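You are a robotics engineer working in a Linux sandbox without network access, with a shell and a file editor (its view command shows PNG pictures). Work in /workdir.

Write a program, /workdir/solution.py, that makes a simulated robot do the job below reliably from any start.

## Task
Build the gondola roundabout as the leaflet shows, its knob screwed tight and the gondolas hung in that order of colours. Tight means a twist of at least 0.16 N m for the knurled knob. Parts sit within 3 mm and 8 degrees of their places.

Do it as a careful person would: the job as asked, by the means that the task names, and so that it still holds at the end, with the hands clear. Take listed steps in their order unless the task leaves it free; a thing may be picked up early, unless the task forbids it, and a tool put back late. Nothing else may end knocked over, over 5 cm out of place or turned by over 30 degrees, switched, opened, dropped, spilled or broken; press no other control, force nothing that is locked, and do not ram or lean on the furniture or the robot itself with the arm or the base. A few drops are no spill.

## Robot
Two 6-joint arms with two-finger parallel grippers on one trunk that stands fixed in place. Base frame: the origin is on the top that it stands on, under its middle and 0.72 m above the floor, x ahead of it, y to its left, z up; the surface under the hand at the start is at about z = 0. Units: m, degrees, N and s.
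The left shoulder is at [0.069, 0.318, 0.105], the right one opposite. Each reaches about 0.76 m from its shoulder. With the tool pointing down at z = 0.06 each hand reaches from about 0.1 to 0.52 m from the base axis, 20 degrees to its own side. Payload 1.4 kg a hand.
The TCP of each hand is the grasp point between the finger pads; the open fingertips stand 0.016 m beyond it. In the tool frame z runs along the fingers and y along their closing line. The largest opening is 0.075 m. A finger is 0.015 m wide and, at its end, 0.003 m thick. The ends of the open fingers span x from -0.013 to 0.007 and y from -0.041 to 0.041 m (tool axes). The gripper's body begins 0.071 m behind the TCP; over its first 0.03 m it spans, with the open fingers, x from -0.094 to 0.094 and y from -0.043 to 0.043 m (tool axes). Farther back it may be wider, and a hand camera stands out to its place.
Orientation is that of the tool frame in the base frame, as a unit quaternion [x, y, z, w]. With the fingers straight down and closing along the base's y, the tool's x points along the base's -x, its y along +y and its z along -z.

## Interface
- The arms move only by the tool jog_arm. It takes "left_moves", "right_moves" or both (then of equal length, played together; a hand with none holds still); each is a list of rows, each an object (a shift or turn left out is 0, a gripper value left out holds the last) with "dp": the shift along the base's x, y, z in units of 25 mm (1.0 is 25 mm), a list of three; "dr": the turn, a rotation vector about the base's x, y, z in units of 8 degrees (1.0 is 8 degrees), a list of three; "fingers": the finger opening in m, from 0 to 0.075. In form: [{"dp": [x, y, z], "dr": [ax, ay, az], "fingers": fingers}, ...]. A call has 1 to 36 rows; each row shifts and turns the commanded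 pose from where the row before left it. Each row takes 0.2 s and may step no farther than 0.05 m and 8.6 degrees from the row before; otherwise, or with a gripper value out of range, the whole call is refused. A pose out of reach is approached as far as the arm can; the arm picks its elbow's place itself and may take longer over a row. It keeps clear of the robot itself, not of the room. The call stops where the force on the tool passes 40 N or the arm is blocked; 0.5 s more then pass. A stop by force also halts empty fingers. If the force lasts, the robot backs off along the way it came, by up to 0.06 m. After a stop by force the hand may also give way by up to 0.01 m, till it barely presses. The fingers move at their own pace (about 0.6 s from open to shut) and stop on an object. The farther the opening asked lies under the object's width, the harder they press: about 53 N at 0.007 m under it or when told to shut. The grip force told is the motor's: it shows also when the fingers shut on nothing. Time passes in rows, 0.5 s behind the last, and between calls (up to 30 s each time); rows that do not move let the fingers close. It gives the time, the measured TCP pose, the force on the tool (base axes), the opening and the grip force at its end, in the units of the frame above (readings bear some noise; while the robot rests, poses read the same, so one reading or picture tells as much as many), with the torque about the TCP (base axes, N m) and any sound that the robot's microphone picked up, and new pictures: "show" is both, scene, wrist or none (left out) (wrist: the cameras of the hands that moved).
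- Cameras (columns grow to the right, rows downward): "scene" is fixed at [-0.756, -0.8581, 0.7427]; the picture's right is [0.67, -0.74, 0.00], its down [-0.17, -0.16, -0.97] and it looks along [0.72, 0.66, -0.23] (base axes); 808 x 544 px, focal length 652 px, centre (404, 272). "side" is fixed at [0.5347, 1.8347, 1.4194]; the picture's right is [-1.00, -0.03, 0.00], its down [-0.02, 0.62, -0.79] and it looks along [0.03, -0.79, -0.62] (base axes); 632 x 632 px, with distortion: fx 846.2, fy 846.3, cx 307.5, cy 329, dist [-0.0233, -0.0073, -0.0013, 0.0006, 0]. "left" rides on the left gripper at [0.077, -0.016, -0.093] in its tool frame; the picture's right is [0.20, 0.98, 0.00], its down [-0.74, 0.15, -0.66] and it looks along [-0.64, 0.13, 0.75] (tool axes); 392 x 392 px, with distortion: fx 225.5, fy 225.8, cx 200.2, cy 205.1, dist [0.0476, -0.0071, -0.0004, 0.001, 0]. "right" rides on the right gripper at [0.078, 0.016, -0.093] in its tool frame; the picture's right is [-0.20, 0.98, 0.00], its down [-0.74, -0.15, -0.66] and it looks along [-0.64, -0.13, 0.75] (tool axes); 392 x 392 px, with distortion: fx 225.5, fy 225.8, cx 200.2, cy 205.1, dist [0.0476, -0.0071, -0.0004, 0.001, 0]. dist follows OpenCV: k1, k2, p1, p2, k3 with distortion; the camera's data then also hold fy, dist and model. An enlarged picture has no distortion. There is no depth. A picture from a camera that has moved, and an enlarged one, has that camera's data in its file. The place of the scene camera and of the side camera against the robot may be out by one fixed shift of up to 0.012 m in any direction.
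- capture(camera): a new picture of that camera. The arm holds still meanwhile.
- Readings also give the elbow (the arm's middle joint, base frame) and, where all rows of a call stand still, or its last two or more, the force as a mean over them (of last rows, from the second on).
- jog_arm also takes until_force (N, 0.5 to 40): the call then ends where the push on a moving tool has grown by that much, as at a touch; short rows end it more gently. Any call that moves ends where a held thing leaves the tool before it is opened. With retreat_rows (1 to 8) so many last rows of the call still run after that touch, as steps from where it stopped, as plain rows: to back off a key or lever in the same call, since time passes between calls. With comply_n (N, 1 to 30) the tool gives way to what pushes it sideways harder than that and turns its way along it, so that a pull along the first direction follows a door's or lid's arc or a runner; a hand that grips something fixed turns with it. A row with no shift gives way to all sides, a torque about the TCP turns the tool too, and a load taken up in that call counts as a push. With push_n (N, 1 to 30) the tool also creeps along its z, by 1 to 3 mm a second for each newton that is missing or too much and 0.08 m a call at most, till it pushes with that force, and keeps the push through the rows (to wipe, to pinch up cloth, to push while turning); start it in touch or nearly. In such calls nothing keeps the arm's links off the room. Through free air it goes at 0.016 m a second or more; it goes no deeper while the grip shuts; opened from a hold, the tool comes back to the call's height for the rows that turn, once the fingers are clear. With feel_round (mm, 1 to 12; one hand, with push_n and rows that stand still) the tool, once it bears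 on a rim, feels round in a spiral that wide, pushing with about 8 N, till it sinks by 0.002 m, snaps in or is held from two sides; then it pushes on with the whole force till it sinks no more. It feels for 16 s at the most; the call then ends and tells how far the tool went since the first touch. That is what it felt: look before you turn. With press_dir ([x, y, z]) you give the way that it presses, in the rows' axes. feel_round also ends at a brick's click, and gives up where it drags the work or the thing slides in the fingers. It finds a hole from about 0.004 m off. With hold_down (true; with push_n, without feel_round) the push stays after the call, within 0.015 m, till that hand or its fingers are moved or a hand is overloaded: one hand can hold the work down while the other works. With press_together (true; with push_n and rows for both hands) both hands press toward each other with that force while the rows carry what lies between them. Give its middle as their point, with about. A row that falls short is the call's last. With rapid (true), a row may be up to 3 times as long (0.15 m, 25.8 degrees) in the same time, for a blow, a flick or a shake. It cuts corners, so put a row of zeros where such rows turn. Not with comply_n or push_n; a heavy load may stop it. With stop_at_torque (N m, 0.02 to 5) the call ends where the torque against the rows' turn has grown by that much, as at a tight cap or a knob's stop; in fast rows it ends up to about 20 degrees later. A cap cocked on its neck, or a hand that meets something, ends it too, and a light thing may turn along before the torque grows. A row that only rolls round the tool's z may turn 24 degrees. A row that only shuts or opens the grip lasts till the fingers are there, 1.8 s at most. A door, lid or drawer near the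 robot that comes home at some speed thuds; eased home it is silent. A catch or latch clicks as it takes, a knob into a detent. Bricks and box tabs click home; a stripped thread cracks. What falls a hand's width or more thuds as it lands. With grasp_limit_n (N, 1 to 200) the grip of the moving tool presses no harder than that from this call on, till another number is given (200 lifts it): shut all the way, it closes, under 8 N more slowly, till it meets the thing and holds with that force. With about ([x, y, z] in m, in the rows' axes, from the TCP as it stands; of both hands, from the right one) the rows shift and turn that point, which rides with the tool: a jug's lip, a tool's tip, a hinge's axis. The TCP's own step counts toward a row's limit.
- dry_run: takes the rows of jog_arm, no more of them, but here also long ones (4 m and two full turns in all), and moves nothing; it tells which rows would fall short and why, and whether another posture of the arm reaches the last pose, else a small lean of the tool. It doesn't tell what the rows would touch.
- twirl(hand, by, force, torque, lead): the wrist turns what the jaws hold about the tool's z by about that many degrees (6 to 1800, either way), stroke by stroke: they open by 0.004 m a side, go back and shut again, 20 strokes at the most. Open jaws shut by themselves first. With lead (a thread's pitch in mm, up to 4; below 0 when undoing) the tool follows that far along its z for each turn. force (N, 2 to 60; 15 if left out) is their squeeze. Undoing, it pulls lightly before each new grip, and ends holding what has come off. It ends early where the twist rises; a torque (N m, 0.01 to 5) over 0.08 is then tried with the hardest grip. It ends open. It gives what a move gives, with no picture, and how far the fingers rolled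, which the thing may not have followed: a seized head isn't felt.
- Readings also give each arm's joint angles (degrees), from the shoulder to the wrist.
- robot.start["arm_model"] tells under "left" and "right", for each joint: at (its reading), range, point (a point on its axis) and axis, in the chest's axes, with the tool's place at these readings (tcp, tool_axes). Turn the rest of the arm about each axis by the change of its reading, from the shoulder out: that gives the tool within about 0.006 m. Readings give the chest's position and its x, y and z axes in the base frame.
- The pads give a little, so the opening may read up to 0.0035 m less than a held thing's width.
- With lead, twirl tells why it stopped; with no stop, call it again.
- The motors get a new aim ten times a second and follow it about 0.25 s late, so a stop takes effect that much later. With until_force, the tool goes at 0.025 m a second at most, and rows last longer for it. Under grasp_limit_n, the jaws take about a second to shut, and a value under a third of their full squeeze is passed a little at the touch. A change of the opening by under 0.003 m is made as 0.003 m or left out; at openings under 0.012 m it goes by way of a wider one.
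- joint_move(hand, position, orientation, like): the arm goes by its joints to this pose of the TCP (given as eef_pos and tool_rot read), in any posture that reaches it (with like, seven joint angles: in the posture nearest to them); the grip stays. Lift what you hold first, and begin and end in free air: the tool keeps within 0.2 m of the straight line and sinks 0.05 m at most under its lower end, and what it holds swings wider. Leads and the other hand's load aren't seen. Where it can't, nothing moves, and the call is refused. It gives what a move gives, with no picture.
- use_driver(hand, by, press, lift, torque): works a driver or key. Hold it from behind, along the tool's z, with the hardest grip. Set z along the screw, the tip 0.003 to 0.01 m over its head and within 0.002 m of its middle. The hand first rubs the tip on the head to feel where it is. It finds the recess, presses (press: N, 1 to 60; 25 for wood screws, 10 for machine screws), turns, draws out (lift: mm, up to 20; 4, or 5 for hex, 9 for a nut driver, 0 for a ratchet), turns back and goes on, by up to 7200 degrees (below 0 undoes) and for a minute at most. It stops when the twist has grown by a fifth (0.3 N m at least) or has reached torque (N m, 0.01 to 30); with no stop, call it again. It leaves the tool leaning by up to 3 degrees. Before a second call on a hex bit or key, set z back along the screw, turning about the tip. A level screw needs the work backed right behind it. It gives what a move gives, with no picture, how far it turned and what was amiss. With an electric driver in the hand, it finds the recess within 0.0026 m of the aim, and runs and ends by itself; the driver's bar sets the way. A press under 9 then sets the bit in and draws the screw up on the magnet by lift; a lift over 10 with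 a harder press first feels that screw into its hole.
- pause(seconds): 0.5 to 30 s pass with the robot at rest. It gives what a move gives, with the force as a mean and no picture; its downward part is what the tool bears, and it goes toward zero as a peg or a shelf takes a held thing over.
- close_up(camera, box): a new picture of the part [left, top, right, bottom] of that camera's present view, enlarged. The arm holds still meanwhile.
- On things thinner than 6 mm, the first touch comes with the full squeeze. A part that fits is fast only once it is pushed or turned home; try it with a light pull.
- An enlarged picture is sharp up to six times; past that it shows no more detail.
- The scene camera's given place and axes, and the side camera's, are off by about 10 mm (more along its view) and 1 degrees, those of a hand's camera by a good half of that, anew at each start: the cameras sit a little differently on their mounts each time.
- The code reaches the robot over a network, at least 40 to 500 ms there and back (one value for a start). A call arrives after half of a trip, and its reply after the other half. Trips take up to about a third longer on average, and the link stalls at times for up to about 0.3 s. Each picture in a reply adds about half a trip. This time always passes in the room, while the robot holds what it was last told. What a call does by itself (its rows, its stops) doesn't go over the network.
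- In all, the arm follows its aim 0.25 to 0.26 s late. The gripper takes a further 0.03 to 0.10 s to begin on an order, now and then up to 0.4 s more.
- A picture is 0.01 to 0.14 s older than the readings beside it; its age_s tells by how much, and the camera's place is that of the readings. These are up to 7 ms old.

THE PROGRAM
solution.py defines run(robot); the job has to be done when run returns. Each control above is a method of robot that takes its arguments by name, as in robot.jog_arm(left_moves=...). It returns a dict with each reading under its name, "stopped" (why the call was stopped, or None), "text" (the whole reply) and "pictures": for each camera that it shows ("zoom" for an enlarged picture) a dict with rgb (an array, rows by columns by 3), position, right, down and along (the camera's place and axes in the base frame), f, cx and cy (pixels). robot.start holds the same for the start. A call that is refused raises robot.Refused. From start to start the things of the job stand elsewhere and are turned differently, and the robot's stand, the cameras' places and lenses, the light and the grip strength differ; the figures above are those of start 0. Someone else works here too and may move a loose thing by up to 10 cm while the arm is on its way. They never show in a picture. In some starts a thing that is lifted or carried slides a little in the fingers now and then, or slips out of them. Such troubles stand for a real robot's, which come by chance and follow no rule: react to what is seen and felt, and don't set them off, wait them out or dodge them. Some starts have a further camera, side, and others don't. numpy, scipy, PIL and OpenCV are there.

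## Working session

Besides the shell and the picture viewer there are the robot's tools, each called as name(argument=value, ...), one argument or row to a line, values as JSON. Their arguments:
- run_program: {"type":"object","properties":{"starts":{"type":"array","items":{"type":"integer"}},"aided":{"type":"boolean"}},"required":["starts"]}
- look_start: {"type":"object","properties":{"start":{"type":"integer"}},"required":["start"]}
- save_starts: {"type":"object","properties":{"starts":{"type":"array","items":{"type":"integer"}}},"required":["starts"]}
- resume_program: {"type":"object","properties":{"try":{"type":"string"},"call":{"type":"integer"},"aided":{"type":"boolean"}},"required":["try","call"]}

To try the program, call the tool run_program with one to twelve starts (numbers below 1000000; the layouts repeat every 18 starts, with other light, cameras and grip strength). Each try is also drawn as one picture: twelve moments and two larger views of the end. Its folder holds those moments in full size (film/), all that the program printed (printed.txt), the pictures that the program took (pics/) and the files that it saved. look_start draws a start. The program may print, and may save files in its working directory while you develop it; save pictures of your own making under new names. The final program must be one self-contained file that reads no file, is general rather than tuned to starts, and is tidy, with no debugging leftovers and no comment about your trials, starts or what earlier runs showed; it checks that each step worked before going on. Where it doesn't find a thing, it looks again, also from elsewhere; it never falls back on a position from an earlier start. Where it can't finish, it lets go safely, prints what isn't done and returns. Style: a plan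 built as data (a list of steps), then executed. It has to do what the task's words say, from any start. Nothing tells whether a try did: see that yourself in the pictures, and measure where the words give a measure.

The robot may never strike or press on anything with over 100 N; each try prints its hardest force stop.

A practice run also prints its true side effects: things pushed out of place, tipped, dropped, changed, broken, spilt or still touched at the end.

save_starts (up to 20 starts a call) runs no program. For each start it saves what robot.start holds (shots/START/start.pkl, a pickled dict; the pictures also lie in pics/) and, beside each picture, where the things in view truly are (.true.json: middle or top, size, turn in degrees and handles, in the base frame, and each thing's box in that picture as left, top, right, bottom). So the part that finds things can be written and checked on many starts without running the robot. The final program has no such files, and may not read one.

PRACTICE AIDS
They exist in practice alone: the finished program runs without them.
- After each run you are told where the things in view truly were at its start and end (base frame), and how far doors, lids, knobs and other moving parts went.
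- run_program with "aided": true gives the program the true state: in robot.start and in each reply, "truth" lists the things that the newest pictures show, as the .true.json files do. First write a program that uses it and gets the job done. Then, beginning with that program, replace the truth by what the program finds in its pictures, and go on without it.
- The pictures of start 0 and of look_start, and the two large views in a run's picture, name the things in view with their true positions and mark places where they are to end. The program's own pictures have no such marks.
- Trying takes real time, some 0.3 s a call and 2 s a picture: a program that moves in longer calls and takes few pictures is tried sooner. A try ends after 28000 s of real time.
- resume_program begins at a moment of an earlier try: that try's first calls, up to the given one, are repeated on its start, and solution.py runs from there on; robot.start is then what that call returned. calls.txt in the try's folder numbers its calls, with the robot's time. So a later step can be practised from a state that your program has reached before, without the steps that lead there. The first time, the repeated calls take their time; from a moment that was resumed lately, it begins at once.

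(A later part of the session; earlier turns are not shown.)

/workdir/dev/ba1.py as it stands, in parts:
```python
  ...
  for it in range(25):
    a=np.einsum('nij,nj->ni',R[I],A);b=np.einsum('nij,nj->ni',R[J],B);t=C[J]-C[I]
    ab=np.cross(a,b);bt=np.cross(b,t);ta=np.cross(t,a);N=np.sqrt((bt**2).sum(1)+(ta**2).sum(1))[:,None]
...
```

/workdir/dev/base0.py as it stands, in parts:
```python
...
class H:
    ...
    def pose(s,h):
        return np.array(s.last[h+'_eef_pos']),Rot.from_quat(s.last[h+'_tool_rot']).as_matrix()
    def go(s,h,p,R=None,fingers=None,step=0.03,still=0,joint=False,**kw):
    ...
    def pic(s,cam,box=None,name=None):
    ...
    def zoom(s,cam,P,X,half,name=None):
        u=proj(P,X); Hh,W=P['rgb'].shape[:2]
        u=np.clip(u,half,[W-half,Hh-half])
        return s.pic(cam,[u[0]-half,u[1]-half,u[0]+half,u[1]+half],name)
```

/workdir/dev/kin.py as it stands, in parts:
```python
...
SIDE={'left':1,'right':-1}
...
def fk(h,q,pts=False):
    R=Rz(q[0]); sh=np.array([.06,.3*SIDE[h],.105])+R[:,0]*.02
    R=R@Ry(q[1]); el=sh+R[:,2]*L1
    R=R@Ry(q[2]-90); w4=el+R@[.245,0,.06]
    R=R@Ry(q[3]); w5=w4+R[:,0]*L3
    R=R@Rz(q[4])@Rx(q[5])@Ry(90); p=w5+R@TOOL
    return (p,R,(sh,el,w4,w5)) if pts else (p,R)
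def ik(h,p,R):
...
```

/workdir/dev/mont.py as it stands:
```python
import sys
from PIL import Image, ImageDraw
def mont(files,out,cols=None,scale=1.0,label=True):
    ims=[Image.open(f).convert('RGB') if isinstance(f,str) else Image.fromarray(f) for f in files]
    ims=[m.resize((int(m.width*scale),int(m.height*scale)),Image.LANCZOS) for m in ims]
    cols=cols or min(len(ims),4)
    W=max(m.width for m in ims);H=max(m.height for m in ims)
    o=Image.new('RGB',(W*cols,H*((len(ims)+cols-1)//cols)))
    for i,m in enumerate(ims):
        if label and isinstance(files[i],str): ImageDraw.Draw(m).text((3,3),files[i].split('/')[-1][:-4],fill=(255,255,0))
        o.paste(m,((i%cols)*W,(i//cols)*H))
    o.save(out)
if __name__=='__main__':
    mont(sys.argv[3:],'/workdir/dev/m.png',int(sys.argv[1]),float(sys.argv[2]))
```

```bash
cd /workdir; cat dev/kin.py dev/base0.py > solution.py; cat >> solution.py <<'E'
import sys,io
SV={'left':[[55, 0, 70, 80, -25, -100], [75, -25, 85, 80, 5, -105], [115, -25, 100, 70, -15, -95], [80, -30, 105, 65, -20, -100], [45, -30, 100, 80, -45, -95], [10, 0, 85, 75, -50, -110],[-20,-30,100,80,-45,-110],[-20,-30,85,80,0,0], [-30, -15, 80, 80, 5, 110], [-15, -25, 95, 80, 15, 105], [20, 5, 75, 80, 50, 110],[20,-30,85,80,0,0]],
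'right':[[-70, -25, 90, 80, 25, 65],[-45, -25, 95, 80, 35, 110],[-30, 0, 80, 80, 30, 95],[-20, -30, 100, 70, -15, 110], [5, 5, 70, 80, 40, 85],[5, -20, 95, 80, 45, 110], [25, -30, 105, 75, 50, 105],[55,-30,95,80,10,110],[30,-30,85,80,0,0],[30,-15,80,80,-5,-110],[15,-25,95,80,-25,-105],[-20,-30,85,80,0,0]]}
def run(robot):
    sys.stdout=open('log.txt','w')
    t0=time.time()
    h=H(robot)
    def gq(a,q,still=2,**k): h.go(a,*fk(a,np.array(q,float)),joint=True,step=0.035,still=still,**k)
    for a in SIDE:
        q=ik(a,*h.cmd[a]); gq(a,[q[0],0,62,80,0,q[5]],0); gq(a,[10*SIDE[a],-30,80,75,0,0])
        P=h.pic(a,name=f'f{a[0]}');p,R=h.pose(a)
        for i,y in enumerate((-.039,.039)): h.zoom(a,P,p+R@[.006,y,.008],33,name=f'f{a[0]}{i}')
        h.go(a,h.cmd[a][0],fingers=0.,still=4);h.zoom(a,P,p+R@[.006,0,.008],33,name=f'f{a[0]}2')
    b=np.array([t for t in robot.start['truth'] if 'base' in t['name']][0]['centre'])
    for a in SIDE:
        for i,q in enumerate(SV[a]):
            gq(a,q);P=h.pic(a,name=f'c{a[0]}{i:02d}')
            if a=='left' and i==5: h.zoom(a,P,b+[.25,-.26,-.04],50,name='leaf')
    print('real',time.time()-t0,t0)
    sys.stdout.flush()
E
```

```text
(no output)
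```

run_program(
  starts=[0,1,2,3,4,5,6,7,8],
  aided=true,
)

```text
start 0: the program ran to its end; ended at 142 s after 63 calls; force stops 0; side effects: none; picture: runs/008_start0/film.png
truly, at the start (base frame, m): roundabout base middle [0.31, 0.345, 0.098], turned -90.0 degrees; toy fir middle [0.444, 0.721, 0.044], turned 26.0 degrees; toy fir middle [0.377, 0.502, 0.044], turned -14.0 degrees; red slalom flag middle [0.415, 0.564, 0.041], turned -90.0 degrees; blue slalom flag middle [0.415, 0.496, 0.041], turned -90.0 degrees; station house middle [0.256, 0.725, 0.024], turned 24.0 degrees; station roof middle [0.23, 0.59, 0.02], turned -90.0 degrees; long mast sleeve middle [0.245, 0.532, 0.027], turned -157.0 degrees; short mast sleeve middle [0.216, -0.194, 0.021], turned 81.0 degrees; bearing ring middle [0.236, -0.018, 0.014], turned 102.0 degrees; lift wheel middle [0.353, -0.212, 0.021], turned 88.0 degrees; red gondola middle [0.454, 0.623, 0.046], turned 91.0 degrees; yellow gondola middle [0.288, 0.048, 0.046], turned -111.0 degrees; blue gondola middle [0.342, 0.653, 0.046], turned -29.0 degrees; green gondola middle [0.283, 0.206, 0.046], turned 71.0 degrees; orange gondola middle [0.311, 0.584, 0.046], turned 113.0 degrees
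truly, at the end (base frame, m): roundabout base middle [0.31, 0.345, 0.098], turned -90.0 degrees; toy fir middle [0.444, 0.721, 0.044], turned 26.0 degrees; toy fir middle [0.377, 0.502, 0.044], turned -14.0 degrees; red slalom flag middle [0.415, 0.564, 0.041], turned -90.0 degrees; blue slalom flag middle [0.415, 0.496, 0.041], turned -90.0 degrees; station house middle [0.256, 0.725, 0.024], turned 24.0 degrees; station roof middle [0.23, 0.59, 0.02], turned -90.0 degrees; long mast sleeve middle [0.245, 0.532, 0.027], turned -157.0 degrees; short mast sleeve middle [0.216, -0.194, 0.021], turned 81.0 degrees; bearing ring middle [0.236, -0.018, 0.014], turned 102.0 degrees; lift wheel middle [0.353, -0.212, 0.021], turned 88.0 degrees; red gondola middle [0.454, 0.623, 0.046], turned 91.0 degrees; yellow gondola middle [0.288, 0.048, 0.046], turned -111.0 degrees; blue gondola middle [0.342, 0.653, 0.046], turned -29.0 degrees; green gondola middle [0.283, 0.206, 0.046], turned 71.0 degrees; orange gondola middle [0.311, 0.584, 0.046], turned 113.0 degrees

start 1: the program ran to its end; ended at 136 s after 63 calls; force stops 0; side effects: none; picture: runs/008_start1/film.png
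truly, at the start (base frame, m): roundabout base middle [0.26, 0.195, 0.098], turned -90.0 degrees; toy fir middle [0.403, 0.565, 0.044], turned 150.0 degrees; toy fir middle [0.403, 0.482, 0.044], turned -42.0 degrees; red slalom flag middle [0.365, 0.414, 0.041], turned -90.0 degrees; blue slalom flag middle [0.365, 0.346, 0.041], turned -90.0 degrees; station house middle [0.124, 0.555, 0.023], turned -109.0 degrees; station roof middle [0.18, 0.44, 0.02], turned -90.0 degrees; long mast sleeve middle [0.207, 0.337, 0.027], turned -117.0 degrees; short mast sleeve middle [0.192, -0.201, 0.021], turned -66.0 degrees; bearing ring middle [0.151, -0.172, 0.014], turned -78.0 degrees; lift wheel middle [0.285, -0.324, 0.021], turned -93.0 degrees; red gondola middle [0.321, 0.359, 0.046], turned -91.0 degrees; yellow gondola middle [0.253, -0.145, 0.046], turned 25.0 degrees; blue gondola middle [0.258, 0.583, 0.046], turned 151.0 degrees; green gondola middle [0.325, -0.135, 0.046], turned 48.0 degrees; orange gondola middle [0.481, 0.346, 0.017], turned -90.0 degrees
truly, at the end (base frame, m): roundabout base middle [0.26, 0.195, 0.098], turned -90.0 degrees; toy fir middle [0.403, 0.565, 0.044], turned 150.0 degrees; toy fir middle [0.403, 0.482, 0.044], turned -42.0 degrees; red slalom flag middle [0.365, 0.414, 0.041], turned -90.0 degrees; blue slalom flag middle [0.365, 0.346, 0.041], turned -90.0 degrees; station house middle [0.124, 0.555, 0.023], turned -109.0 degrees; station roof middle [0.18, 0.44, 0.02], turned -90.0 degrees; long mast sleeve middle [0.207, 0.337, 0.027], turned -117.0 degrees; bearing ring middle [0.151, -0.172, 0.014], turned -78.0 degrees; lift wheel middle [0.285, -0.324, 0.021], turned -93.0 degrees; red gondola middle [0.321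, 0.359, 0.046], turned -91.0 degrees; yellow gondola middle [0.253, -0.145, 0.046], turned 25.0 degrees; blue gondola middle [0.258, 0.583, 0.046], turned 151.0 degrees; green gondola middle [0.325, -0.135, 0.046], turned 48.0 degrees; orange gondola middle [0.481, 0.346, 0.017], turned -90.0 degrees; purple gondola middle [0.31, 0.474, 0.046], turned -64.0 degrees

start 2: the program ran to its end; ended at 134 s after 63 calls; force stops 0; side effects: none; picture: runs/008_start2/film.png
truly, at the start (base frame, m): roundabout base middle [0.36, 0.145, 0.098], turned -90.0 degrees; toy fir middle [0.519, 0.489, 0.035], turned 86.0 degrees; toy fir middle [0.519, 0.436, 0.035], turned 26.0 degrees; red slalom flag middle [0.465, 0.364, 0.041], turned -90.0 degrees; blue slalom flag middle [0.465, 0.296, 0.041], turned -90.0 degrees; station house middle [0.362, 0.412, 0.024], turned 104.0 degrees; station roof middle [0.28, 0.39, 0.02], turned -90.0 degrees; long mast sleeve middle [0.28, 0.305, 0.027], turned -90.0 degrees; short mast sleeve middle [0.201, -0.275, 0.01], turned 102.0 degrees; bearing ring middle [0.272, -0.323, 0.014], turned -105.0 degrees; lift wheel middle [0.412, -0.393, 0.021], turned 92.0 degrees; red gondola middle [0.447, 0.461, 0.046], turned -28.0 degrees; yellow gondola middle [0.317, -0.156, 0.046], turned -118.0 degrees; blue gondola middle [0.36, 0.601, 0.017], turned 3.0 degrees; green gondola middle [0.429, -0.21, 0.046], turned 142.0 degrees; orange gondola middle [0.506, 0.376, 0.046], turned -102.0 degrees
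truly, at the end (base frame, m): roundabout base middle [0.36, 0.145, 0.098], turned -90.0 degrees; toy fir middle [0.519, 0.489, 0.035], turned 86.0 degrees; toy fir middle [0.519, 0.436, 0.035], turned 26.0 degrees; red slalom flag middle [0.465, 0.364, 0.041], turned -90.0 degrees; blue slalom flag middle [0.465, 0.296, 0.041], turned -90.0 degrees; station house middle [0.362, 0.412, 0.024], turned 104.0 degrees; station roof middle [0.28, 0.39, 0.02], turned -90.0 degrees; long mast sleeve middle [0.28, 0.305, 0.027], turned -90.0 degrees; short mast sleeve middle [0.201, -0.275, 0.01], turned 102.0 degrees; bearing ring middle [0.272, -0.323, 0.014], turned -105.0 degrees; lift wheel middle [0.412, -0.393, 0.021], turned 92.0 degrees; red gondola middle [0.447, 0.461, 0.046], turned -28.0 degrees; yellow gondola middle [0.317, -0.156, 0.046], turned -118.0 degrees; blue gondola middle [0.36, 0.601, 0.017], turned 3.0 degrees; green gondola middle [0.429, -0.21, 0.046], turned 142.0 degrees; orange gondola middle [0.506, 0.376, 0.046], turned -102.0 degrees

start 3: the program ran to its end; ended at 131 s after 63 calls; force stops 0; side effects: none; picture: runs/008_start3/film.png
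truly, at the start (base frame, m): roundabout base middle [0.26, 0.195, 0.098], turned -90.0 degrees; toy fir middle [0.42, 0.526, 0.035], turned 129.0 degrees; toy fir middle [0.33, 0.568, 0.044], turned 83.0 degrees; red slalom flag middle [0.365, 0.414, 0.041], turned -90.0 degrees; blue slalom flag middle [0.365, 0.346, 0.041], turned -90.0 degrees; station house middle [0.179, 0.554, 0.024], turned 147.0 degrees; station roof middle [0.18, 0.44, 0.02], turned -90.0 degrees; long mast sleeve middle [0.192, 0.378, 0.027], turned 113.0 degrees; short mast sleeve middle [0.2, -0.215, 0.021], turned 64.0 degrees; bearing ring middle [0.144, -0.184, 0.014], turned -103.0 degrees; lift wheel middle [0.31, -0.29, 0.021], turned -90.0 degrees; red gondola middle [0.325, 0.42, 0.046], turned -4.0 degrees; yellow gondola middle [0.059, -0.108, 0.037], turned 59.0 degrees; blue gondola middle [0.265, 0.57, 0.046], turned -117.0 degrees; green gondola middle [0.27, -0.131, 0.046], turned -23.0 degrees; orange gondola middle [0.315, 0.476, 0.046], turned -14.0 degrees
truly, at the end (base frame, m): roundabout base middle [0.26, 0.195, 0.098], turned -90.0 degrees; toy fir middle [0.42, 0.526, 0.035], turned 129.0 degrees; toy fir middle [0.33, 0.568, 0.044], turned 83.0 degrees; red slalom flag middle [0.365, 0.414, 0.041], turned -90.0 degrees; blue slalom flag middle [0.365, 0.346, 0.041], turned -90.0 degrees; station house middle [0.179, 0.554, 0.024], turned 147.0 degrees; station roof middle [0.18, 0.44, 0.02], turned -90.0 degrees; long mast sleeve middle [0.192, 0.378, 0.027], turned 113.0 degrees; short mast sleeve middle [0.2, -0.215, 0.021], turned 64.0 degrees; bearing ring middle [0.144, -0.184, 0.014], turned -103.0 degrees; lift wheel middle [0.31, -0.29, 0.021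], turned -90.0 degrees; red gondola middle [0.325, 0.42, 0.046], turned -4.0 degrees; yellow gondola middle [0.059, -0.108, 0.037], turned 59.0 degrees; blue gondola middle [0.265, 0.57, 0.046], turned -117.0 degrees; green gondola middle [0.27, -0.131, 0.046], turned -23.0 degrees; orange gondola middle [0.315, 0.476, 0.046], turned -14.0 degrees

start 4: the program ran to its end; ended at 134 s after 63 calls; force stops 0; side effects: none; picture: runs/008_start4/film.png
truly, at the start (base frame, m): roundabout base middle [0.31, 0.145, 0.098], turned -90.0 degrees; toy fir middle [0.294, 0.354, 0.044], turned -117.0 degrees; toy fir middle [0.382, 0.369, 0.044], turned -87.0 degrees; red slalom flag middle [0.415, 0.364, 0.041], turned -90.0 degrees; blue slalom flag middle [0.415, 0.296, 0.041], turned -90.0 degrees; station house middle [0.23, 0.485, 0.024], turned -90.0 degrees; station roof middle [0.23, 0.39, 0.02], turned -90.0 degrees; long mast sleeve middle [0.093, 0.438, 0.018], turned -13.0 degrees; short mast sleeve middle [0.233, -0.377, 0.021], turned 133.0 degrees; bearing ring middle [0.142, -0.223, 0.005], turned 169.0 degrees; lift wheel middle [0.36, -0.34, 0.021], turned -90.0 degrees; red gondola middle [0.535, 0.494, 0.017], turned 86.0 degrees; yellow gondola middle [0.283, -0.162, 0.046], turned 57.0 degrees; blue gondola middle [0.287, 0.515, 0.046], turned 101.0 degrees; green gondola middle [0.423, -0.18, 0.046], turned 70.0 degrees; orange gondola middle [0.376, 0.424, 0.046], turned 175.0 degrees
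truly, at the end (base frame, m): roundabout base middle [0.31, 0.145, 0.098], turned -90.0 degrees; toy fir middle [0.294, 0.354, 0.044], turned -117.0 degrees; toy fir middle [0.382, 0.369, 0.044], turned -87.0 degrees; red slalom flag middle [0.415, 0.364, 0.041], turned -90.0 degrees; blue slalom flag middle [0.415, 0.296, 0.041], turned -90.0 degrees; station house middle [0.23, 0.485, 0.024], turned -90.0 degrees; station roof middle [0.23, 0.39, 0.02], turned -90.0 degrees; long mast sleeve middle [0.093, 0.438, 0.018], turned -13.0 degrees; short mast sleeve middle [0.233, -0.377, 0.021], turned 133.0 degrees; bearing ring middle [0.142, -0.223, 0.005], turned 169.0 degrees; lift wheel middle [0.36, -0.34, 0.021], turned -90.0 degrees; red gondola middle [0.535, 0.494, 0.017], turned 86.0 degrees; yellow gondola middle [0.283, -0.162, 0.046], turned 57.0 degrees; blue gondola middle [0.287, 0.515, 0.046], turned 101.0 degrees; green gondola middle [0.423, -0.18, 0.046], turned 70.0 degrees; orange gondola middle [0.376, 0.424, 0.046], turned 175.0 degrees

start 5: the program ran to its end; ended at 129 s after 63 calls; force stops 0; side effects: none; picture: runs/008_start5/film.png
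truly, at the start (base frame, m): roundabout base middle [0.26, 0.195, 0.098], turned -90.0 degrees; toy fir middle [0.49, 0.324, 0.014], turned 92.0 degrees; toy fir middle [0.311, 0.562, 0.044], turned 152.0 degrees; red slalom flag middle [0.365, 0.414, 0.041], turned -90.0 degrees; blue slalom flag middle [0.365, 0.346, 0.041], turned -90.0 degrees; station house middle [0.14, 0.552, 0.024], turned 161.0 degrees; station roof middle [0.18, 0.44, 0.02], turned -90.0 degrees; long mast sleeve middle [0.197, 0.351, 0.027], turned 7.0 degrees; short mast sleeve middle [0.201, -0.222, 0.021], turned 108.0 degrees; bearing ring middle [-0.046, -0.208, 0.005], turned -147.0 degrees; lift wheel middle [0.31, -0.29, 0.021], turned -90.0 degrees; red gondola middle [0.3, 0.448, 0.046], turned -23.0 degrees; yellow gondola middle [0.241, -0.145, 0.046], turned -126.0 degrees; blue gondola middle [0.246, 0.584, 0.046], turned -129.0 degrees; green gondola middle [0.373, -0.151, 0.046], turned -150.0 degrees; orange gondola middle [0.484, 0.378, 0.017], turned -93.0 degrees
truly, at the end (base frame, m): roundabout base middle [0.26, 0.195, 0.098], turned -90.0 degrees; toy fir middle [0.49, 0.324, 0.014], turned 92.0 degrees; toy fir middle [0.311, 0.562, 0.044], turned 152.0 degrees; red slalom flag middle [0.365, 0.414, 0.041], turned -90.0 degrees; blue slalom flag middle [0.365, 0.346, 0.041], turned -90.0 degrees; station house middle [0.14, 0.552, 0.024], turned 161.0 degrees; station roof middle [0.18, 0.44, 0.02], turned -90.0 degrees; long mast sleeve middle [0.197, 0.351, 0.027], turned 7.0 degrees; short mast sleeve middle [0.201, -0.222, 0.021], turned 108.0 degrees; bearing ring middle [-0.046, -0.208, 0.005], turned -147.0 degrees; lift wheel middle [0.31, -0.29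, 0.021], turned -90.0 degrees; red gondola middle [0.3, 0.448, 0.046], turned -23.0 degrees; yellow gondola middle [0.241, -0.145, 0.046], turned -126.0 degrees; blue gondola middle [0.246, 0.584, 0.046], turned -129.0 degrees; green gondola middle [0.373, -0.151, 0.046], turned -150.0 degrees; orange gondola middle [0.484, 0.378, 0.017], turned -93.0 degrees

start 6: the program ran to its end; ended at 145 s after 63 calls; force stops 0; side effects: none; picture: runs/008_start6/film.png
truly, at the start (base frame, m): roundabout base middle [0.36, 0.295, 0.098], turned -90.0 degrees; toy fir middle [0.427, 0.644, 0.044], turned -23.0 degrees; toy fir middle [0.451, 0.559, 0.044], turned 2.0 degrees; red slalom flag middle [0.465, 0.514, 0.041], turned -90.0 degrees; blue slalom flag middle [0.465, 0.446, 0.041], turned -90.0 degrees; station house middle [0.277, 0.683, 0.024], turned 22.0 degrees; station roof middle [0.313, 0.541, 0.02], turned 82.0 degrees; long mast sleeve middle [0.307, 0.443, 0.027], turned -171.0 degrees; short mast sleeve middle [0.157, -0.154, 0.012], turned 26.0 degrees; bearing ring middle [0.261, -0.057, 0.014], turned 26.0 degrees; lift wheel middle [0.417, -0.285, 0.021], turned -100.0 degrees; red gondola middle [0.59, 0.641, 0.017], turned 88.0 degrees; yellow gondola middle [0.11, -0.007, 0.037], turned 55.0 degrees; blue gondola middle [0.328, 0.608, 0.046], turned -21.0 degrees; green gondola middle [0.451, -0.11, 0.046], turned -78.0 degrees; orange gondola middle [0.581, 0.486, 0.017], turned -85.0 degrees
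truly, at the end (base frame, m): roundabout base middle [0.36, 0.295, 0.098], turned -90.0 degrees; toy fir middle [0.427, 0.644, 0.044], turned -23.0 degrees; toy fir middle [0.451, 0.559, 0.044], turned 2.0 degrees; red slalom flag middle [0.465, 0.514, 0.041], turned -90.0 degrees; blue slalom flag middle [0.465, 0.446, 0.041], turned -90.0 degrees; station house middle [0.277, 0.683, 0.024], turned 22.0 degrees; station roof middle [0.313, 0.541, 0.02], turned 82.0 degrees; long mast sleeve middle [0.307, 0.443, 0.027], turned -171.0 degrees; short mast sleeve middle [0.157, -0.154, 0.012], turned 26.0 degrees; lift wheel middle [0.417, -0.285, 0.021], turned -100.0 degrees; red gondola middle [0.59, 0.641, 0.017], turned 88.0 degrees; yellow gondola middle [0.11, -0.007, 0.037], turned 55.0 degrees; blue gondola middle [0.328, 0.608, 0.046], turned -21.0 degrees; green gondola middle [0.451, -0.11, 0.046], turned -78.0 degrees; orange gondola middle [0.581, 0.486, 0.017], turned -85.0 degrees; purple gondola middle [0.422, 0.487, 0.046], turned 147.0 degrees

start 7: the program ran to its end; ended at 160 s after 63 calls; force stops 0; side effects: none; picture: runs/008_start7/film.png
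truly, at the start (base frame, m): roundabout base middle [0.36, 0.145, 0.098], turned -90.0 degrees; toy fir middle [0.432, 0.479, 0.044], turned 96.0 degrees; toy fir middle [0.5, 0.427, 0.044], turned -166.0 degrees; red slalom flag middle [0.465, 0.364, 0.041], turned -90.0 degrees; blue slalom flag middle [0.465, 0.296, 0.041], turned -90.0 degrees; station house middle [0.293, 0.526, 0.024], turned -2.0 degrees; station roof middle [0.188, 0.469, 0.011], turned -112.0 degrees; long mast sleeve middle [0.312, 0.339, 0.027], turned -153.0 degrees; bearing ring middle [0.236, -0.213, 0.014], turned -114.0 degrees; lift wheel middle [0.391, -0.403, 0.021], turned -83.0 degrees; red gondola middle [0.423, 0.296, 0.046], turned 4.0 degrees; yellow gondola middle [0.332, -0.152, 0.046], turned -92.0 degrees; blue gondola middle [0.369, 0.613, 0.017], turned 4.0 degrees; green gondola middle [0.476, -0.217, 0.046], turned -113.0 degrees; orange gondola middle [0.338, 0.452, 0.046], turned -108.0 degrees; purple gondola middle [0.375, 0.295, 0.046], turned -90.0 degrees
truly, at the end (base frame, m): roundabout base middle [0.36, 0.145, 0.098], turned -90.0 degrees; toy fir middle [0.432, 0.479, 0.044], turned 96.0 degrees; toy fir middle [0.5, 0.427, 0.044], turned -166.0 degrees; red slalom flag middle [0.465, 0.364, 0.041], turned -90.0 degrees; blue slalom flag middle [0.465, 0.296, 0.041], turned -90.0 degrees; station house middle [0.293, 0.526, 0.024], turned -2.0 degrees; station roof middle [0.188, 0.469, 0.011], turned -112.0 degrees; long mast sleeve middle [0.312, 0.339, 0.027], turned -153.0 degrees; bearing ring middle [0.236, -0.213, 0.014], turned -114.0 degrees; lift wheel middle [0.391, -0.403, 0.021], turned -83.0 degrees; red gondola middle [0.423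, 0.296, 0.046], turned 4.0 degrees; yellow gondola middle [0.332, -0.152, 0.046], turned -92.0 degrees; blue gondola middle [0.369, 0.613, 0.017], turned 4.0 degrees; green gondola middle [0.476, -0.217, 0.046], turned -113.0 degrees; orange gondola middle [0.338, 0.452, 0.046], turned -108.0 degrees; purple gondola middle [0.375, 0.295, 0.046], turned -90.0 degrees

start 8: the program ran to its end; ended at 163 s after 63 calls; force stops 0; side effects: none; picture: runs/008_start8/film.png
truly, at the start (base frame, m): roundabout base middle [0.36, 0.195, 0.098], turned -90.0 degrees; toy fir middle [0.482, 0.554, 0.044], turned 107.0 degrees; toy fir middle [0.501, 0.495, 0.044], turned 141.0 degrees; red slalom flag middle [0.465, 0.414, 0.041], turned -90.0 degrees; blue slalom flag middle [0.465, 0.346, 0.041], turned -90.0 degrees; station house middle [0.402, 0.464, 0.024], turned -41.0 degrees; station roof middle [0.314, 0.461, 0.02], turned 179.0 degrees; long mast sleeve middle [0.28, 0.355, 0.027], turned -90.0 degrees; short mast sleeve middle [0.201, -0.133, 0.01], turned -90.0 degrees; bearing ring middle [0.136, -0.245, 0.005], turned 36.0 degrees; lift wheel middle [0.4, -0.38, 0.021], turned 14.0 degrees; red gondola middle [0.558, 0.38, 0.017], turned 102.0 degrees; yellow gondola middle [0.35, -0.157, 0.046], turned 71.0 degrees; blue gondola middle [0.286, 0.564, 0.046], turned 3.0 degrees; green gondola middle [0.486, -0.19, 0.046], turned 12.0 degrees; orange gondola middle [0.425, 0.373, 0.046], turned -170.0 degrees
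truly, at the end (base frame, m): roundabout base middle [0.36, 0.195, 0.098], turned -90.0 degrees; toy fir middle [0.482, 0.554, 0.044], turned 107.0 degrees; toy fir middle [0.501, 0.495, 0.044], turned 141.0 degrees; red slalom flag middle [0.465, 0.414, 0.041], turned -90.0 degrees; blue slalom flag middle [0.465, 0.346, 0.041], turned -90.0 degrees; station house middle [0.402, 0.464, 0.024], turned -41.0 degrees; station roof middle [0.314, 0.461, 0.02], turned 179.0 degrees; long mast sleeve middle [0.28, 0.355, 0.027], turned -90.0 degrees; short mast sleeve middle [0.201, -0.133, 0.01], turned -90.0 degrees; bearing ring middle [0.136, -0.245, 0.005], turned 36.0 degrees; lift wheel middle [0.4, -0.38, 0.021], turned 14.0 degrees; red gondola middle [0.558, 0.38, 0.017], turned 102.0 degrees; yellow gondola middle [0.35, -0.157, 0.046], turned 71.0 degrees; blue gondola middle [0.286, 0.564, 0.046], turned 3.0 degrees; green gondola middle [0.486, -0.19, 0.046], turned 12.0 degrees; orange gondola middle [0.425, 0.373, 0.046], turned -170.0 degrees
```

```bash
cd /workdir; tail -qn1 runs/008_*/log.txt
```

```text
real 135.8576786518097 1798956775.1896791
real 130.7906837463379 1798956777.4539442
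real 131.78632497787476 1798956778.229061
real 128.87740850448608 1798956800.8706086
real 130.318425655365 1798956777.8756113
real 128.09239149093628 1798956807.053934
real 136.48886489868164 1798956825.0466208
real 145.86392211914062 1798956805.4452815
real 146.32810878753662 1798956805.7727892
```

```bash
mkdir -p /workdir/src; cd /workdir
cat > src/a_geometry.py <<'E'
"""Builds the gondola roundabout of the leaflet.

The hands first survey the table, which also calibrates the arms. Then the steps of PLAN are
carried out one by one: a part is found, brought within the left hand's reach and stood upright
if need be, fitted under the eyes of both hand cameras, and checked. Units: m, degrees, N.
"""
import itertools
import math
from dataclasses import dataclass, field

import cv2
import numpy as np
from scipy import ndimage
from scipy.optimize import least_squares
from scipy.spatial.transform import Rotation

MM = 0.001
UP = np.array([0.0, 0.0, 1.0])


class Trouble(Exception):
    """Something did not go as planned; the step may be tried again."""


# ---------------------------------------------------------------- poses (4 x 4 matrices)

def turn(axis, degrees):
    """A turn about the x (0), y (1) or z (2) axis."""
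    c, s = math.cos(math.radians(degrees)), math.sin(math.radians(degrees))
    i, j = (axis + 1) % 3, (axis + 2) % 3
    pose = np.eye(4)
    pose[i, i], pose[i, j], pose[j, i], pose[j, j] = c, -s, s, c
    return pose


def shift(vector):
    pose = np.eye(4)
    pose[:3, 3] = vector
    return pose


def pose_of(position, rotvec=(0, 0, 0)):
    pose = shift(position)
    pose[:3, :3] = cv2.Rodrigues(np.radians(np.asarray(rotvec, float)))[0]
    return pose


def inverse(pose):
    back = np.eye(4)
    back[:3, :3] = pose[:3, :3].T
    back[:3, 3] = -pose[:3, 3] @ pose[:3, :3]
    return back


def apply(pose, points):
    return np.asarray(points, float) @ pose[:3, :3].T + pose[:3, 3]


def raised(pose, height):
    return shift(UP * height) @ pose


def difference(start, end):
    """The shift and the rotation vector, in base axes, that lead from one pose to another."""
    rotvec = Rotation.from_matrix(end[:3, :3] @ start[:3, :3].T).as_rotvec(degrees=True)
    return end[:3, 3] - start[:3, 3], rotvec


def moved(pose, by, rotvec=(0, 0, 0)):
    """The pose shifted, and turned about its own origin, in base axes."""
    result = pose_of((0, 0, 0), rotvec) @ pose
    result[:3, 3] = pose[:3, 3] + by
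    return result


def norm(vector):
    return np.linalg.norm(vector, axis=-1)


def unit(vector):
    return vector / np.maximum(np.linalg.norm(vector, axis=-1, keepdims=True), 1e-12)


def wrap(degrees, period=360.0):
    return (degrees + period / 2) % period - period / 2


def bearing(vector):
    return math.degrees(math.atan2(vector[1], vector[0]))


def heading(degrees):
    return np.array([math.cos(math.radians(degrees)), math.sin(math.radians(degrees)), 0.0])


def lean(pose):
    """The angle between a pose's z axis and the vertical."""
    return math.degrees(math.acos(min(1.0, max(-1.0, pose[2, 2]))))


def upright(position, yaw=0.0):
    return shift(position) @ turn(2, yaw)


def pointing(yaw, tilt):
    """The tool pointing down, its fingers then swung by tilt toward the bearing yaw."""
    return turn(2, yaw) @ turn(1, 180 - tilt)


# ---------------------------------------------------------------- kinematics

UPPER_ARM, FOREARM, WRIST_LINK = 0.264, (0.245, 0.0, 0.06), 0.074
TCP_FROM_WRIST = np.array([0.0441, 0.0, 0.1662])
LINK_MASSES = (1.47, 0.98, 0.47, 0.4, 0.7)
SAG = np.array([0.0, 0.065, 0.065, 0.4, 0.35, 0.0])  # degrees per N m of gravity load


class Kinematics:
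    """One arm. Joints: yaw, shoulder, elbow, wrist pitch, wrist swing, roll.

    flange() is the pose that the robot reads; camera() and tool() add what calibration found.
    """

    def __init__(self, side, start):
        self.side, self.sign = side, 1 if side == "left" else -1
        model = start["arm_model"][side]
        self.foot = np.array([*model["point"][0][:2], 0.0]) + start["chest position"]
        ends = [self.joints_of(angles) for angles in np.transpose(model["range"])]
        self.low, self.high = np.min(ends, 0), np.max(ends, 0)
        read = self.flange(self.joints_of(model["at"]))
        self.told_mount = inverse(read) @ camera_pose(start["pictures"][side])
        self.mount = self.told_mount
        self.camera_in_tool = self.told_mount
        self.offsets, self.sag = np.zeros(6), SAG

    def joints_of(self, angles):
        s = self.sign
        return np.array([-s * angles[0], angles[1], angles[3], angles[4],
                         s * (angles[5] - 90), -s * angles[6]])

    def frames(self, q):
        """The frames behind each of the six joints, and the flange."""
        yaw = shift(self.foot) @ turn(2, q[0])
        shoulder = yaw @ shift((0.02, 0, 0)) @ turn(1, q[1])
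        elbow = shoulder @ shift((0, 0, UPPER_ARM)) @ turn(1, q[2] - 90)
        pitch = elbow @ shift(FOREARM) @ turn(1, q[3])
        swing = pitch @ shift((WRIST_LINK, 0, 0)) @ turn(2, q[4])
        roll = swing @ turn(0, q[5])
        return yaw, shoulder, elbow, pitch, swing, roll, roll @ turn(1, 90) @ shift(TCP_FROM_WRIST)

    def flange(self, q):
        return self.frames(q)[-1]

    def flange_joints(self, pose):
        """The joints that give this flange pose, whatever their limits; None if out of reach."""
        wrist = pose[:3, 3] - pose[:3, :3] @ TCP_FROM_WRIST - self.foot
        yaw = bearing(wrist)
        m = turn(2, -yaw) @ pose
        swing = math.degrees(math.asin(max(-1.0, min(1.0, m[1, 2]))))
        pitch = math.atan2(-m[2, 2], m[0, 2])
        roll = math.degrees(math.atan2(m[1, 0], m[1, 1]))
        out = math.hypot(wrist[0], wrist[1]) - 0.02 - WRIST_LINK * math.cos(pitch)
        high = wrist[2] + WRIST_LINK * math.sin(pitch)
        fore = math.hypot(*FOREARM)
        cosine = (out * out + high * high - UPPER_ARM ** 2 - fore ** 2) / (2 * UPPER_ARM * fore)
        if abs(cosine) > 1:
            return None
        bend = math.acos(cosine)
        shoulder = math.degrees(math.atan2(out, high)
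                                - math.atan2(fore * math.sin(bend), UPPER_ARM + fore * cosine))
        elbow = math.degrees(bend + math.atan2(FOREARM[2], FOREARM[0]))
        return np.array([yaw, shoulder, elbow, math.degrees(pitch) - shoulder - elbow + 90, swing, roll])

    def slack(self, q):
        """Degrees left to the nearest joint limit."""
        return -180.0 if q is None else min((q - self.low).min(), (self.high - q).min())

    def axes(self, q):
        """A point on each joint's axis, the axes, and the flange."""
        frames = self.frames(q)
        return (np.array([f[:3, 3] for f in frames[:6]]),
                np.array([f[:3, k] for f, k in zip(frames, (2, 1, 1, 1, 2, 0))]), frames[6])

    def weight_torques(self, q):
        at, axes, flange = self.axes(q)
        centres = np.array([(at[1] + at[2]) / 2, (at[2] + at[3]) / 2, (at[3] + at[4]) / 2, at[4],
                            apply(flange, (-0.044, 0, -0.09))])
        carried = np.triu(np.ones((6, 5)), -1) * LINK_MASSES
        lever = carried @ centres - carried.sum(1)[:, None] * at
        return 9.81 * (axes[:, 1] * lever[:, 0] - axes[:, 0] * lever[:, 1])

    def bent(self, q):
        """How far the joints truly are from their readings."""
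        return self.offsets + self.sag * self.weight_torques(q)

    def camera(self, q):
        return self.flange(q + self.bent(q)) @ self.mount

    def tool(self, q):
        return self.camera(q) @ inverse(self.camera_in_tool)

    def joints(self, tool):
        """The readings at which the tool truly has this pose; None if out of reach."""
        true = self.flange_joints(tool @ self.camera_in_tool @ inverse(self.mount))
        return None if true is None else true - self.bent(true - self.offsets)


def camera_pose(picture):
    pose = shift(picture["position"])
    axes = np.transpose([picture["right"], picture["down"], picture["along"]])
    pose[:3, :3] = Rotation.from_matrix(axes).as_matrix()
    return pose


E
cat > src/b_views.py <<'E'
# ---------------------------------------------------------------- the gripper's shape (tool frame)

# Cross-sections of a finger: z, x of its back edge, x of its front edge, thickness.
FINGER = np.array([(16, -5, 6, 3), (-5, -23, 6.5, 6), (-20, -36, 7, 11), (-35, -49, 7, 18),
                   (-45, -66, 7, 23), (-53, -94, 7, 26), (-70, -94, 7, 27)]) * MM
GRIPPER_PLATE = np.array(list(itertools.product((-94, 7), (-46, 46), (-87, -63)))) * MM


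def gripper_blocks(opening):
    """The corners of convex blocks that make up the fingers and their plate."""
    blocks = [GRIPPER_PLATE]
    for side in (-1, 1):
        rings = [[(x, side * (opening / 2 + y), z) for x in (back, front) for y in (0, thick)]
                 for z, back, front, thick in FINGER]
        blocks += [np.array(a + b) for a, b in zip(rings, rings[1:])]
    return blocks


# ---------------------------------------------------------------- pictures

class View:
    """A picture with its camera. Hand cameras are placed by the calibrated kinematics."""

    def __init__(self, picture, kin=None, opening=0.0):
        self.rgb = np.ascontiguousarray(picture["rgb"], np.uint8)
        self.size = np.array(self.rgb.shape[1::-1])
        self.focal = np.array([picture["f"], picture.get("fy", picture["f"])])
        self.centre = np.array([picture["cx"], picture["cy"]]) - 0.5
        self.dist = np.array(picture["dist"], float) if "dist" in picture else None
        self.kin, self.opening = kin, opening
        self.pose = camera_pose(picture)
        self.clear = np.ones(self.rgb.shape[:2], np.uint8)
        if kin:
            self.q = kin.flange_joints(self.pose @ inverse(kin.told_mount))
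            self.place()

    def place(self):
        self.pose = self.kin.camera(self.q)
        self.tool = self.pose @ inverse(self.kin.camera_in_tool)

    def hide(self, blocks, margin):
        """Marks what these convex blocks cover, and margin pixels round it, as not to be used."""
        covered = np.zeros_like(self.clear)
        for corners in blocks:
            if self.depth(corners).min() > 0.01:
                outline = np.clip(self.project(corners), -20000, 20000).round().astype(np.int32)
                cv2.fillConvexPoly(covered, cv2.convexHull(outline), 1)
        self.clear[cv2.distanceTransform(1 - covered, cv2.DIST_L2, 3) <= margin] = 0

    def hide_own_gripper(self, margin):
        """margin is in metres at the fingertips."""
        self.clear[:] = 1
        self.hide([apply(self.tool, block) for block in gripper_blocks(self.opening)],
                  margin / 0.12 * self.focal[0])

    def depth(self, points):
        return (np.asarray(points, float) - self.pose[:3, 3]) @ self.pose[:3, 2]

    def project(self, points):
        local = (np.asarray(points, float) - self.pose[:3, 3]) @ self.pose[:3, :3]
        flat = local[..., :2] / np.maximum(local[..., 2:], 1e-4)
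        if self.dist is not None:
            k1, k2, p1, p2 = self.dist[:4]
            near = np.clip(flat, -1.2, 1.2)
            x, y = near[..., 0], near[..., 1]
            r2 = x * x + y * y
            flat = flat * (1 + k1 * r2 + k2 * r2 * r2)[..., None] + np.stack(
                [2 * p1 * x * y + p2 * (r2 + 2 * x * x), p1 * (r2 + 2 * y * y) + 2 * p2 * x * y], -1)
        return flat * self.focal + self.centre

    def local_rays(self, pixels):
        flat = (np.reshape(pixels, (-1, 2)).astype(float) - self.centre) / self.focal
        if self.dist is not None:
            flat = cv2.undistortPoints(flat[:, None], np.eye(3), self.dist)[:, 0]
        return unit(np.c_[flat, np.ones(len(flat))])

    def on_level(self, pixels, height):
        """Where the rays of these pixels meet a level plane."""
        rays = self.local_rays(pixels) @ self.pose[:3, :3].T
        return self.pose[:3, 3] + rays * ((height - self.pose[2, 3]) / np.minimum(rays[:, 2:], -1e-3))

    def shows(self, pixels, border=1):
        inside = ((pixels >= border) & (pixels <= self.size - 1 - border)).all(-1)
        index = np.clip(pixels, 0, self.size - 1).round().astype(int)
        return inside & (self.clear[index[..., 1], index[..., 0]] > 0)

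    def scale(self, point):
        """Pixels per metre at a point."""
        return self.focal[0] / max(self.depth(point), 0.02)


def sample(image, pixels):
    """Interpolated values of an image at an array of pixel positions."""
    flat = np.reshape(pixels, (-1, 2)).astype(np.float32)
    width = 1024
    grid = np.resize(flat, (-(-len(flat) // width), width, 2))
    values = cv2.remap(image, grid, None, cv2.INTER_LINEAR, borderMode=cv2.BORDER_REPLICATE)
    return values.reshape(grid.shape[0] * width, -1)[:len(flat)].reshape(pixels.shape[:-1] + image.shape[2:])


# ---------------------------------------------------------------- calibration of the arms

def match_features(views):
    """Pairs of rays to the same speck of texture: two view numbers and two camera-frame rays."""
    sift, matcher = cv2.SIFT_create(contrastThreshold=0.015), cv2.BFMatcher()
    found = []
    for view in views:
        keys, marks = sift.detectAndCompute(cv2.cvtColor(view.rgb, cv2.COLOR_RGB2GRAY), view.clear)
        found.append((view.local_rays(np.array([k.pt for k in keys]) - 0.25),
                      np.sqrt(marks / marks.sum(1, keepdims=True))) if len(keys) > 20 else None)
    pairs = []
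    for i, j in itertools.combinations([k for k, f in enumerate(found) if f], 2):
        same = np.array([(a.queryIdx, a.trainIdx) for a, b in matcher.knnMatch(found[i][1], found[j][1], 2)
                         if a.distance < 0.78 * b.distance])
        if len(same) < 12 or norm(views[i].pose[:3, 3] - views[j].pose[:3, 3]) < 0.02:
            continue
        a, b = found[i][0][same[:, 0]], found[j][0][same[:, 1]]
        agree = cv2.findEssentialMat(a[:, :2] / a[:, 2:], b[:, :2] / b[:, 2:], np.eye(3), cv2.RANSAC,
                                     0.999, 1 / views[i].focal[0])[1]
        if agree is not None and agree.sum() >= 12:
            pairs += [(i, j, a[k], b[k]) for k in np.flatnonzero(agree)]
    if len(pairs) < 200:
        raise Trouble("the hand cameras show too little to calibrate the arms")
    return [np.array(column) for column in zip(*pairs)]


def calibrate_arms(kins, views):
    """Fits joint offsets, sag and camera mounts so that all views agree, and the table is level."""
    first, second, rays_a, rays_b = match_features(views)
    spread = np.tile([1.0] * 6 + [8 * MM] * 3 + [3.0] * 3 + [0.3] * 2, len(kins))

    def place(x):
        for kin, values in zip(kins, (x * spread).reshape(len(kins), -1)):
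            kin.offsets = values[:6]
            kin.mount = moved(kin.told_mount, values[6:9], values[9:12])
            kin.sag = SAG * (1 + np.repeat(values[12:], 3))
        poses = np.array([view.kin.camera(view.q) for view in views])
        return (poses[first, :3, 3], np.einsum("nij,nj->ni", poses[first, :3, :3], rays_a),
                poses[second, :3, 3], np.einsum("nij,nj->ni", poses[second, :3, :3], rays_b))

    def misses(x):
        """Angles by which rays miss each other: sideways, and in meeting on the table top."""
        p, a, q, b = place(x)
        base = q - p
        sideways = (base * np.cross(a, b)).sum(1) / np.hypot(norm(np.cross(b, base)), norm(np.cross(a, base)))
        far_a, far_b = p[:, 2] / np.maximum(-a[:, 2], 0.05), q[:, 2] / np.maximum(-b[:, 2], 0.05)
        gap = p + a * far_a[:, None] - q - b * far_b[:, None]
        across = unit(np.cross(a + b, np.cross(base, a + b)))
        return sideways, (gap * across).sum(1) / np.hypot(far_a, far_b)

    x, noise = np.zeros(len(spread)), 0.001
    on_table = np.zeros(len(first), bool)
    for round_ in range(16):
        if round_ >= 10:
            on_table = table_points(*place(x), np.abs(misses(x)[0]) < 2 * noise)

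        def residuals(values):
            sideways, level = misses(values)
            return np.r_[sideways, level[on_table]]

        now = residuals(x)
        weight = 1 / np.sqrt(1 + (now / max(noise, 0.06 * 0.55 ** round_)) ** 2) / (8 * noise)
        slopes = np.array([residuals(x + 1e-3 * e) - now for e in np.eye(len(x))]).T * (weight / 1e-3)[:, None]
        x = x - np.linalg.solve(slopes.T @ slopes + np.eye(len(x)), slopes.T @ (now * weight) + x)
    if np.median(np.abs(misses(x)[0])) > 3 * noise:
        raise Trouble("the arms' calibration did not settle")
    for view in views:
        view.place()
    points, angle = meeting_points(*place(x))
    return points[(angle > 0.15) & (np.abs(misses(x)[0]) < 2 * noise)]


def meeting_points(p, a, q, b):
    """Where pairs of rays come closest, and the sine of the angle between them."""
    normal = np.cross(a, b)
    sine = np.maximum(norm(normal), 1e-6)
    return p + a * ((np.cross(q - p, b) * normal).sum(1) / sine ** 2)[:, None], sine


def table_points(p, a, q, b, trusted):
    """Which ray pairs meet on the table top, taken as the fullest plane near z = 0."""
    points, angle = meeting_points(p, a, q, b)
    usable = trusted & (angle > 0.15) & (np.abs(points[:, 2]) < 0.03) & (np.maximum(a[:, 2], b[:, 2]) < -0.45)
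    if usable.sum() < 30:
        return np.zeros(len(points), bool)
    rows = np.c_[points[:, :2], np.ones(len(points))]
    picks = np.random.default_rng(0).choice(np.flatnonzero(usable), (300, 3))
    planes = [np.linalg.lstsq(rows[k], points[k, 2], rcond=None)[0] for k in picks]
    near = [usable & (np.abs(rows @ plane - points[:, 2]) < 3 * MM) for plane in planes
            if norm(plane[:2]) < 0.02]
    return max(near, key=np.sum, default=np.zeros(len(points), bool))


E
cat > dev/lib.py <<'E'
import glob,pickle,sys,os,json
sys.path.insert(0,'/workdir/dev')
for _f in sorted(glob.glob('/workdir/src/*.py')): exec(compile(open(_f).read(),_f,'exec'),globals())
np.set_printoptions(precision=3,suppress=True,linewidth=200)
from mont import mont
def load_survey(run,cache=True):
    s=int(run.split('start')[-1]); st=pickle.load(open(f'/workdir/shots/{s}/start.pkl','rb'))
    kins={h:Kinematics(h,st) for h in ('left','right')}
    D=[pickle.load(open(f,'rb')) for f in sorted(glob.glob(run+'/c[lr]*.pkl'))]
    V=[View(d['pic'],kins[d['cam']],d[d['cam']+'_opening']) for d in D]+[View(st['pictures'][h],kins[h],.075) for h in kins]
    for v in V: v.hide_own_gripper(.016)
    if cache and os.path.exists(run+'/cal.pkl'):
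        c,pts=pickle.load(open(run+'/cal.pkl','rb'))
        for h in kins: kins[h].__dict__.update(c[h])
        for v in V: v.place()
    else:
        pts=calibrate_arms(list(kins.values()),V); pickle.dump(({h:kins[h].__dict__ for h in kins},pts),open(run+'/cal.pkl','wb'))
    T={}
    for d in D:
        for t in d['truth'] or []: T[(t['name'],tuple(np.round(t['centre'],2)))]=t
    return kins,V,pts,list(T.values())
E
cat > dev/t4.py <<'E'
from lib import *
import time
for run in sys.argv[1:]:
    t0=time.time();kins,V,pts,T=load_survey(run,False)
    b=np.array([t for t in T if 'base' in t['name']][0]['centre'])
    print(run,len(pts),round(time.time()-t0))
    for k in kins.values(): d=difference(k.told_mount,k.mount);print('  ',k.offsets.round(2),(d[0]*1000).round(1),d[1].round(2),(k.sag[[1,3]]/SAG[[1,3]]).round(2))
    hh,e=np.histogram(pts[:,2]*1000,np.arange(-6.5,30));print('  ',hh)
    # green ring positions per view
    out=[]
    for v in V:
        g=v.rgb.astype(float);m=((g[...,1]>1.25*g[...,0])&(g[...,1]>1.25*g[...,2])).astype(np.uint8)
        for c in cv2.findContours(m,cv2.RETR_EXTERNAL,cv2.CHAIN_APPROX_NONE)[0]:
            if len(c)>12 and v.shows(c[:,0].astype(float),2).all():
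                X=v.on_level(cv2.convexHull(c)[:,0],.025);M=cv2.moments(X[:,:2].astype(np.float32)*1000)
                if M['m00']<250: continue
                p=np.array([M['m10'],M['m01']])/M['m00']-b[:2]*1000
                if abs(p[0]-80)<15 and abs(abs(p[1])-80)<15: out.append(f'{v.kin.side[0]}{p[0]:.1f},{p[1]:.1f}')
    print('  ',' '.join(out))
E
cd dev; python3 t4.py ../runs/008_start{0,1,2,3}
```

```text
../runs/008_start0 2807 23
   [ 0.05  1.05 -0.03 -0.76  0.78  0.34] [ 8.1  1.2 -8.8] [0.01 0.18 2.41] [0.85 1.12]
   [ 0.08  0.77  0.19 -1.23  0.32 -0.33] [-5.  -0.3  0.8] [-0.05 -0.61 -3.1 ] [0.86 1.04]
   [ 5  2  8  9 10 20 12 12 11 10 13 20  9 17 19 15 15 11 20 15 27 14 31 21 13 19 12 10 16 10 13 10  9  7  8  8]
   l77.3,82.9 l78.3,-75.2 l79.1,-76.6 l78.3,82.1 r76.8,-73.1 r78.3,-73.8 r78.2,85.4 r78.5,-73.8 r79.2,-74.2
../runs/008_start1 3676 15
   [ 0.42  0.19  0.5   0.17 -0.25 -0.07] [-1.9 -0.6 -3.7] [ 0.02  0.51 -0.36] [0.82 1.04]
   [ 0.31  0.31  0.2  -0.53 -0.13  0.2 ] [ 4.4  0.5 -9.7] [-0.23  0.36  1.81] [1.05 1.06]
   [ 0  6  2  5  2  3  9  6  3 12  4  5 12  5  7 10  7 10  9  9 11 13 10 10 18  8 16 12 11  8  6  9  5 10 12 12]
   l72.7,79.7 l73.0,-77.8 l73.8,-78.2 l73.4,79.5 l73.3,79.8 r72.0,-72.9 r73.3,-73.7 r72.4,85.8 r76.0,-75.1 r75.3,84.2 r75.7,-74.3 r75.2,84.7 r76.5,-72.5
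../runs/008_start2 3789 17
   [-0.34  0.13  0.61  0.21  2.69 -0.07] [ 5.  -4.4 -3.5] [0.28 0.01 0.49] [0.89 0.96]
   [ 0.71  0.29  0.04 -1.5  -0.26  0.34] [ 4.2  3.9 -7. ] [-0.44 -0.55  2.09] [0.79 1.1 ]
   [ 3  4  4  5  3  5 14  5  6  9  5  5  9  9  8 15 16  9 15 14 13 22 22 18 13 23 23 14 16 15 15 22 32 47 37 23]
   l74.4,84.2 l75.1,-73.9 l77.8,-73.0 l79.1,-74.1 l77.4,83.8 l74.2,84.4 r75.8,-70.4 r75.8,-69.9 r73.5,89.2 r78.1,-71.7
../runs/008_start3 2566 24
   [-2.89  0.12 -1.51 -3.85  0.99 -0.63] [-4.1 -9.9  0.5] [ 0.04  0.51 -2.55] [0.95 0.85]
   [-2.11 -0.1   0.99  1.56 -1.34  0.02] [-3.4 -3.5 -3.4] [0.47 0.24 1.15] [0.88 1.1 ]
   [ 5  8  9  8  8  2  3  7  7  4  7  2  6  7  5  6  7  7  6 12 11 13 11 15 10  4  7  8 12  2  2  6  0  3  0  7]
   l87.4,-91.8 l85.8,-91.6 l94.3,65.7 r83.4,-84.5 r87.5,-84.9 r95.0,75.6 r88.3,-85.3 r89.4,-83.7 r89.3,-84.4
```

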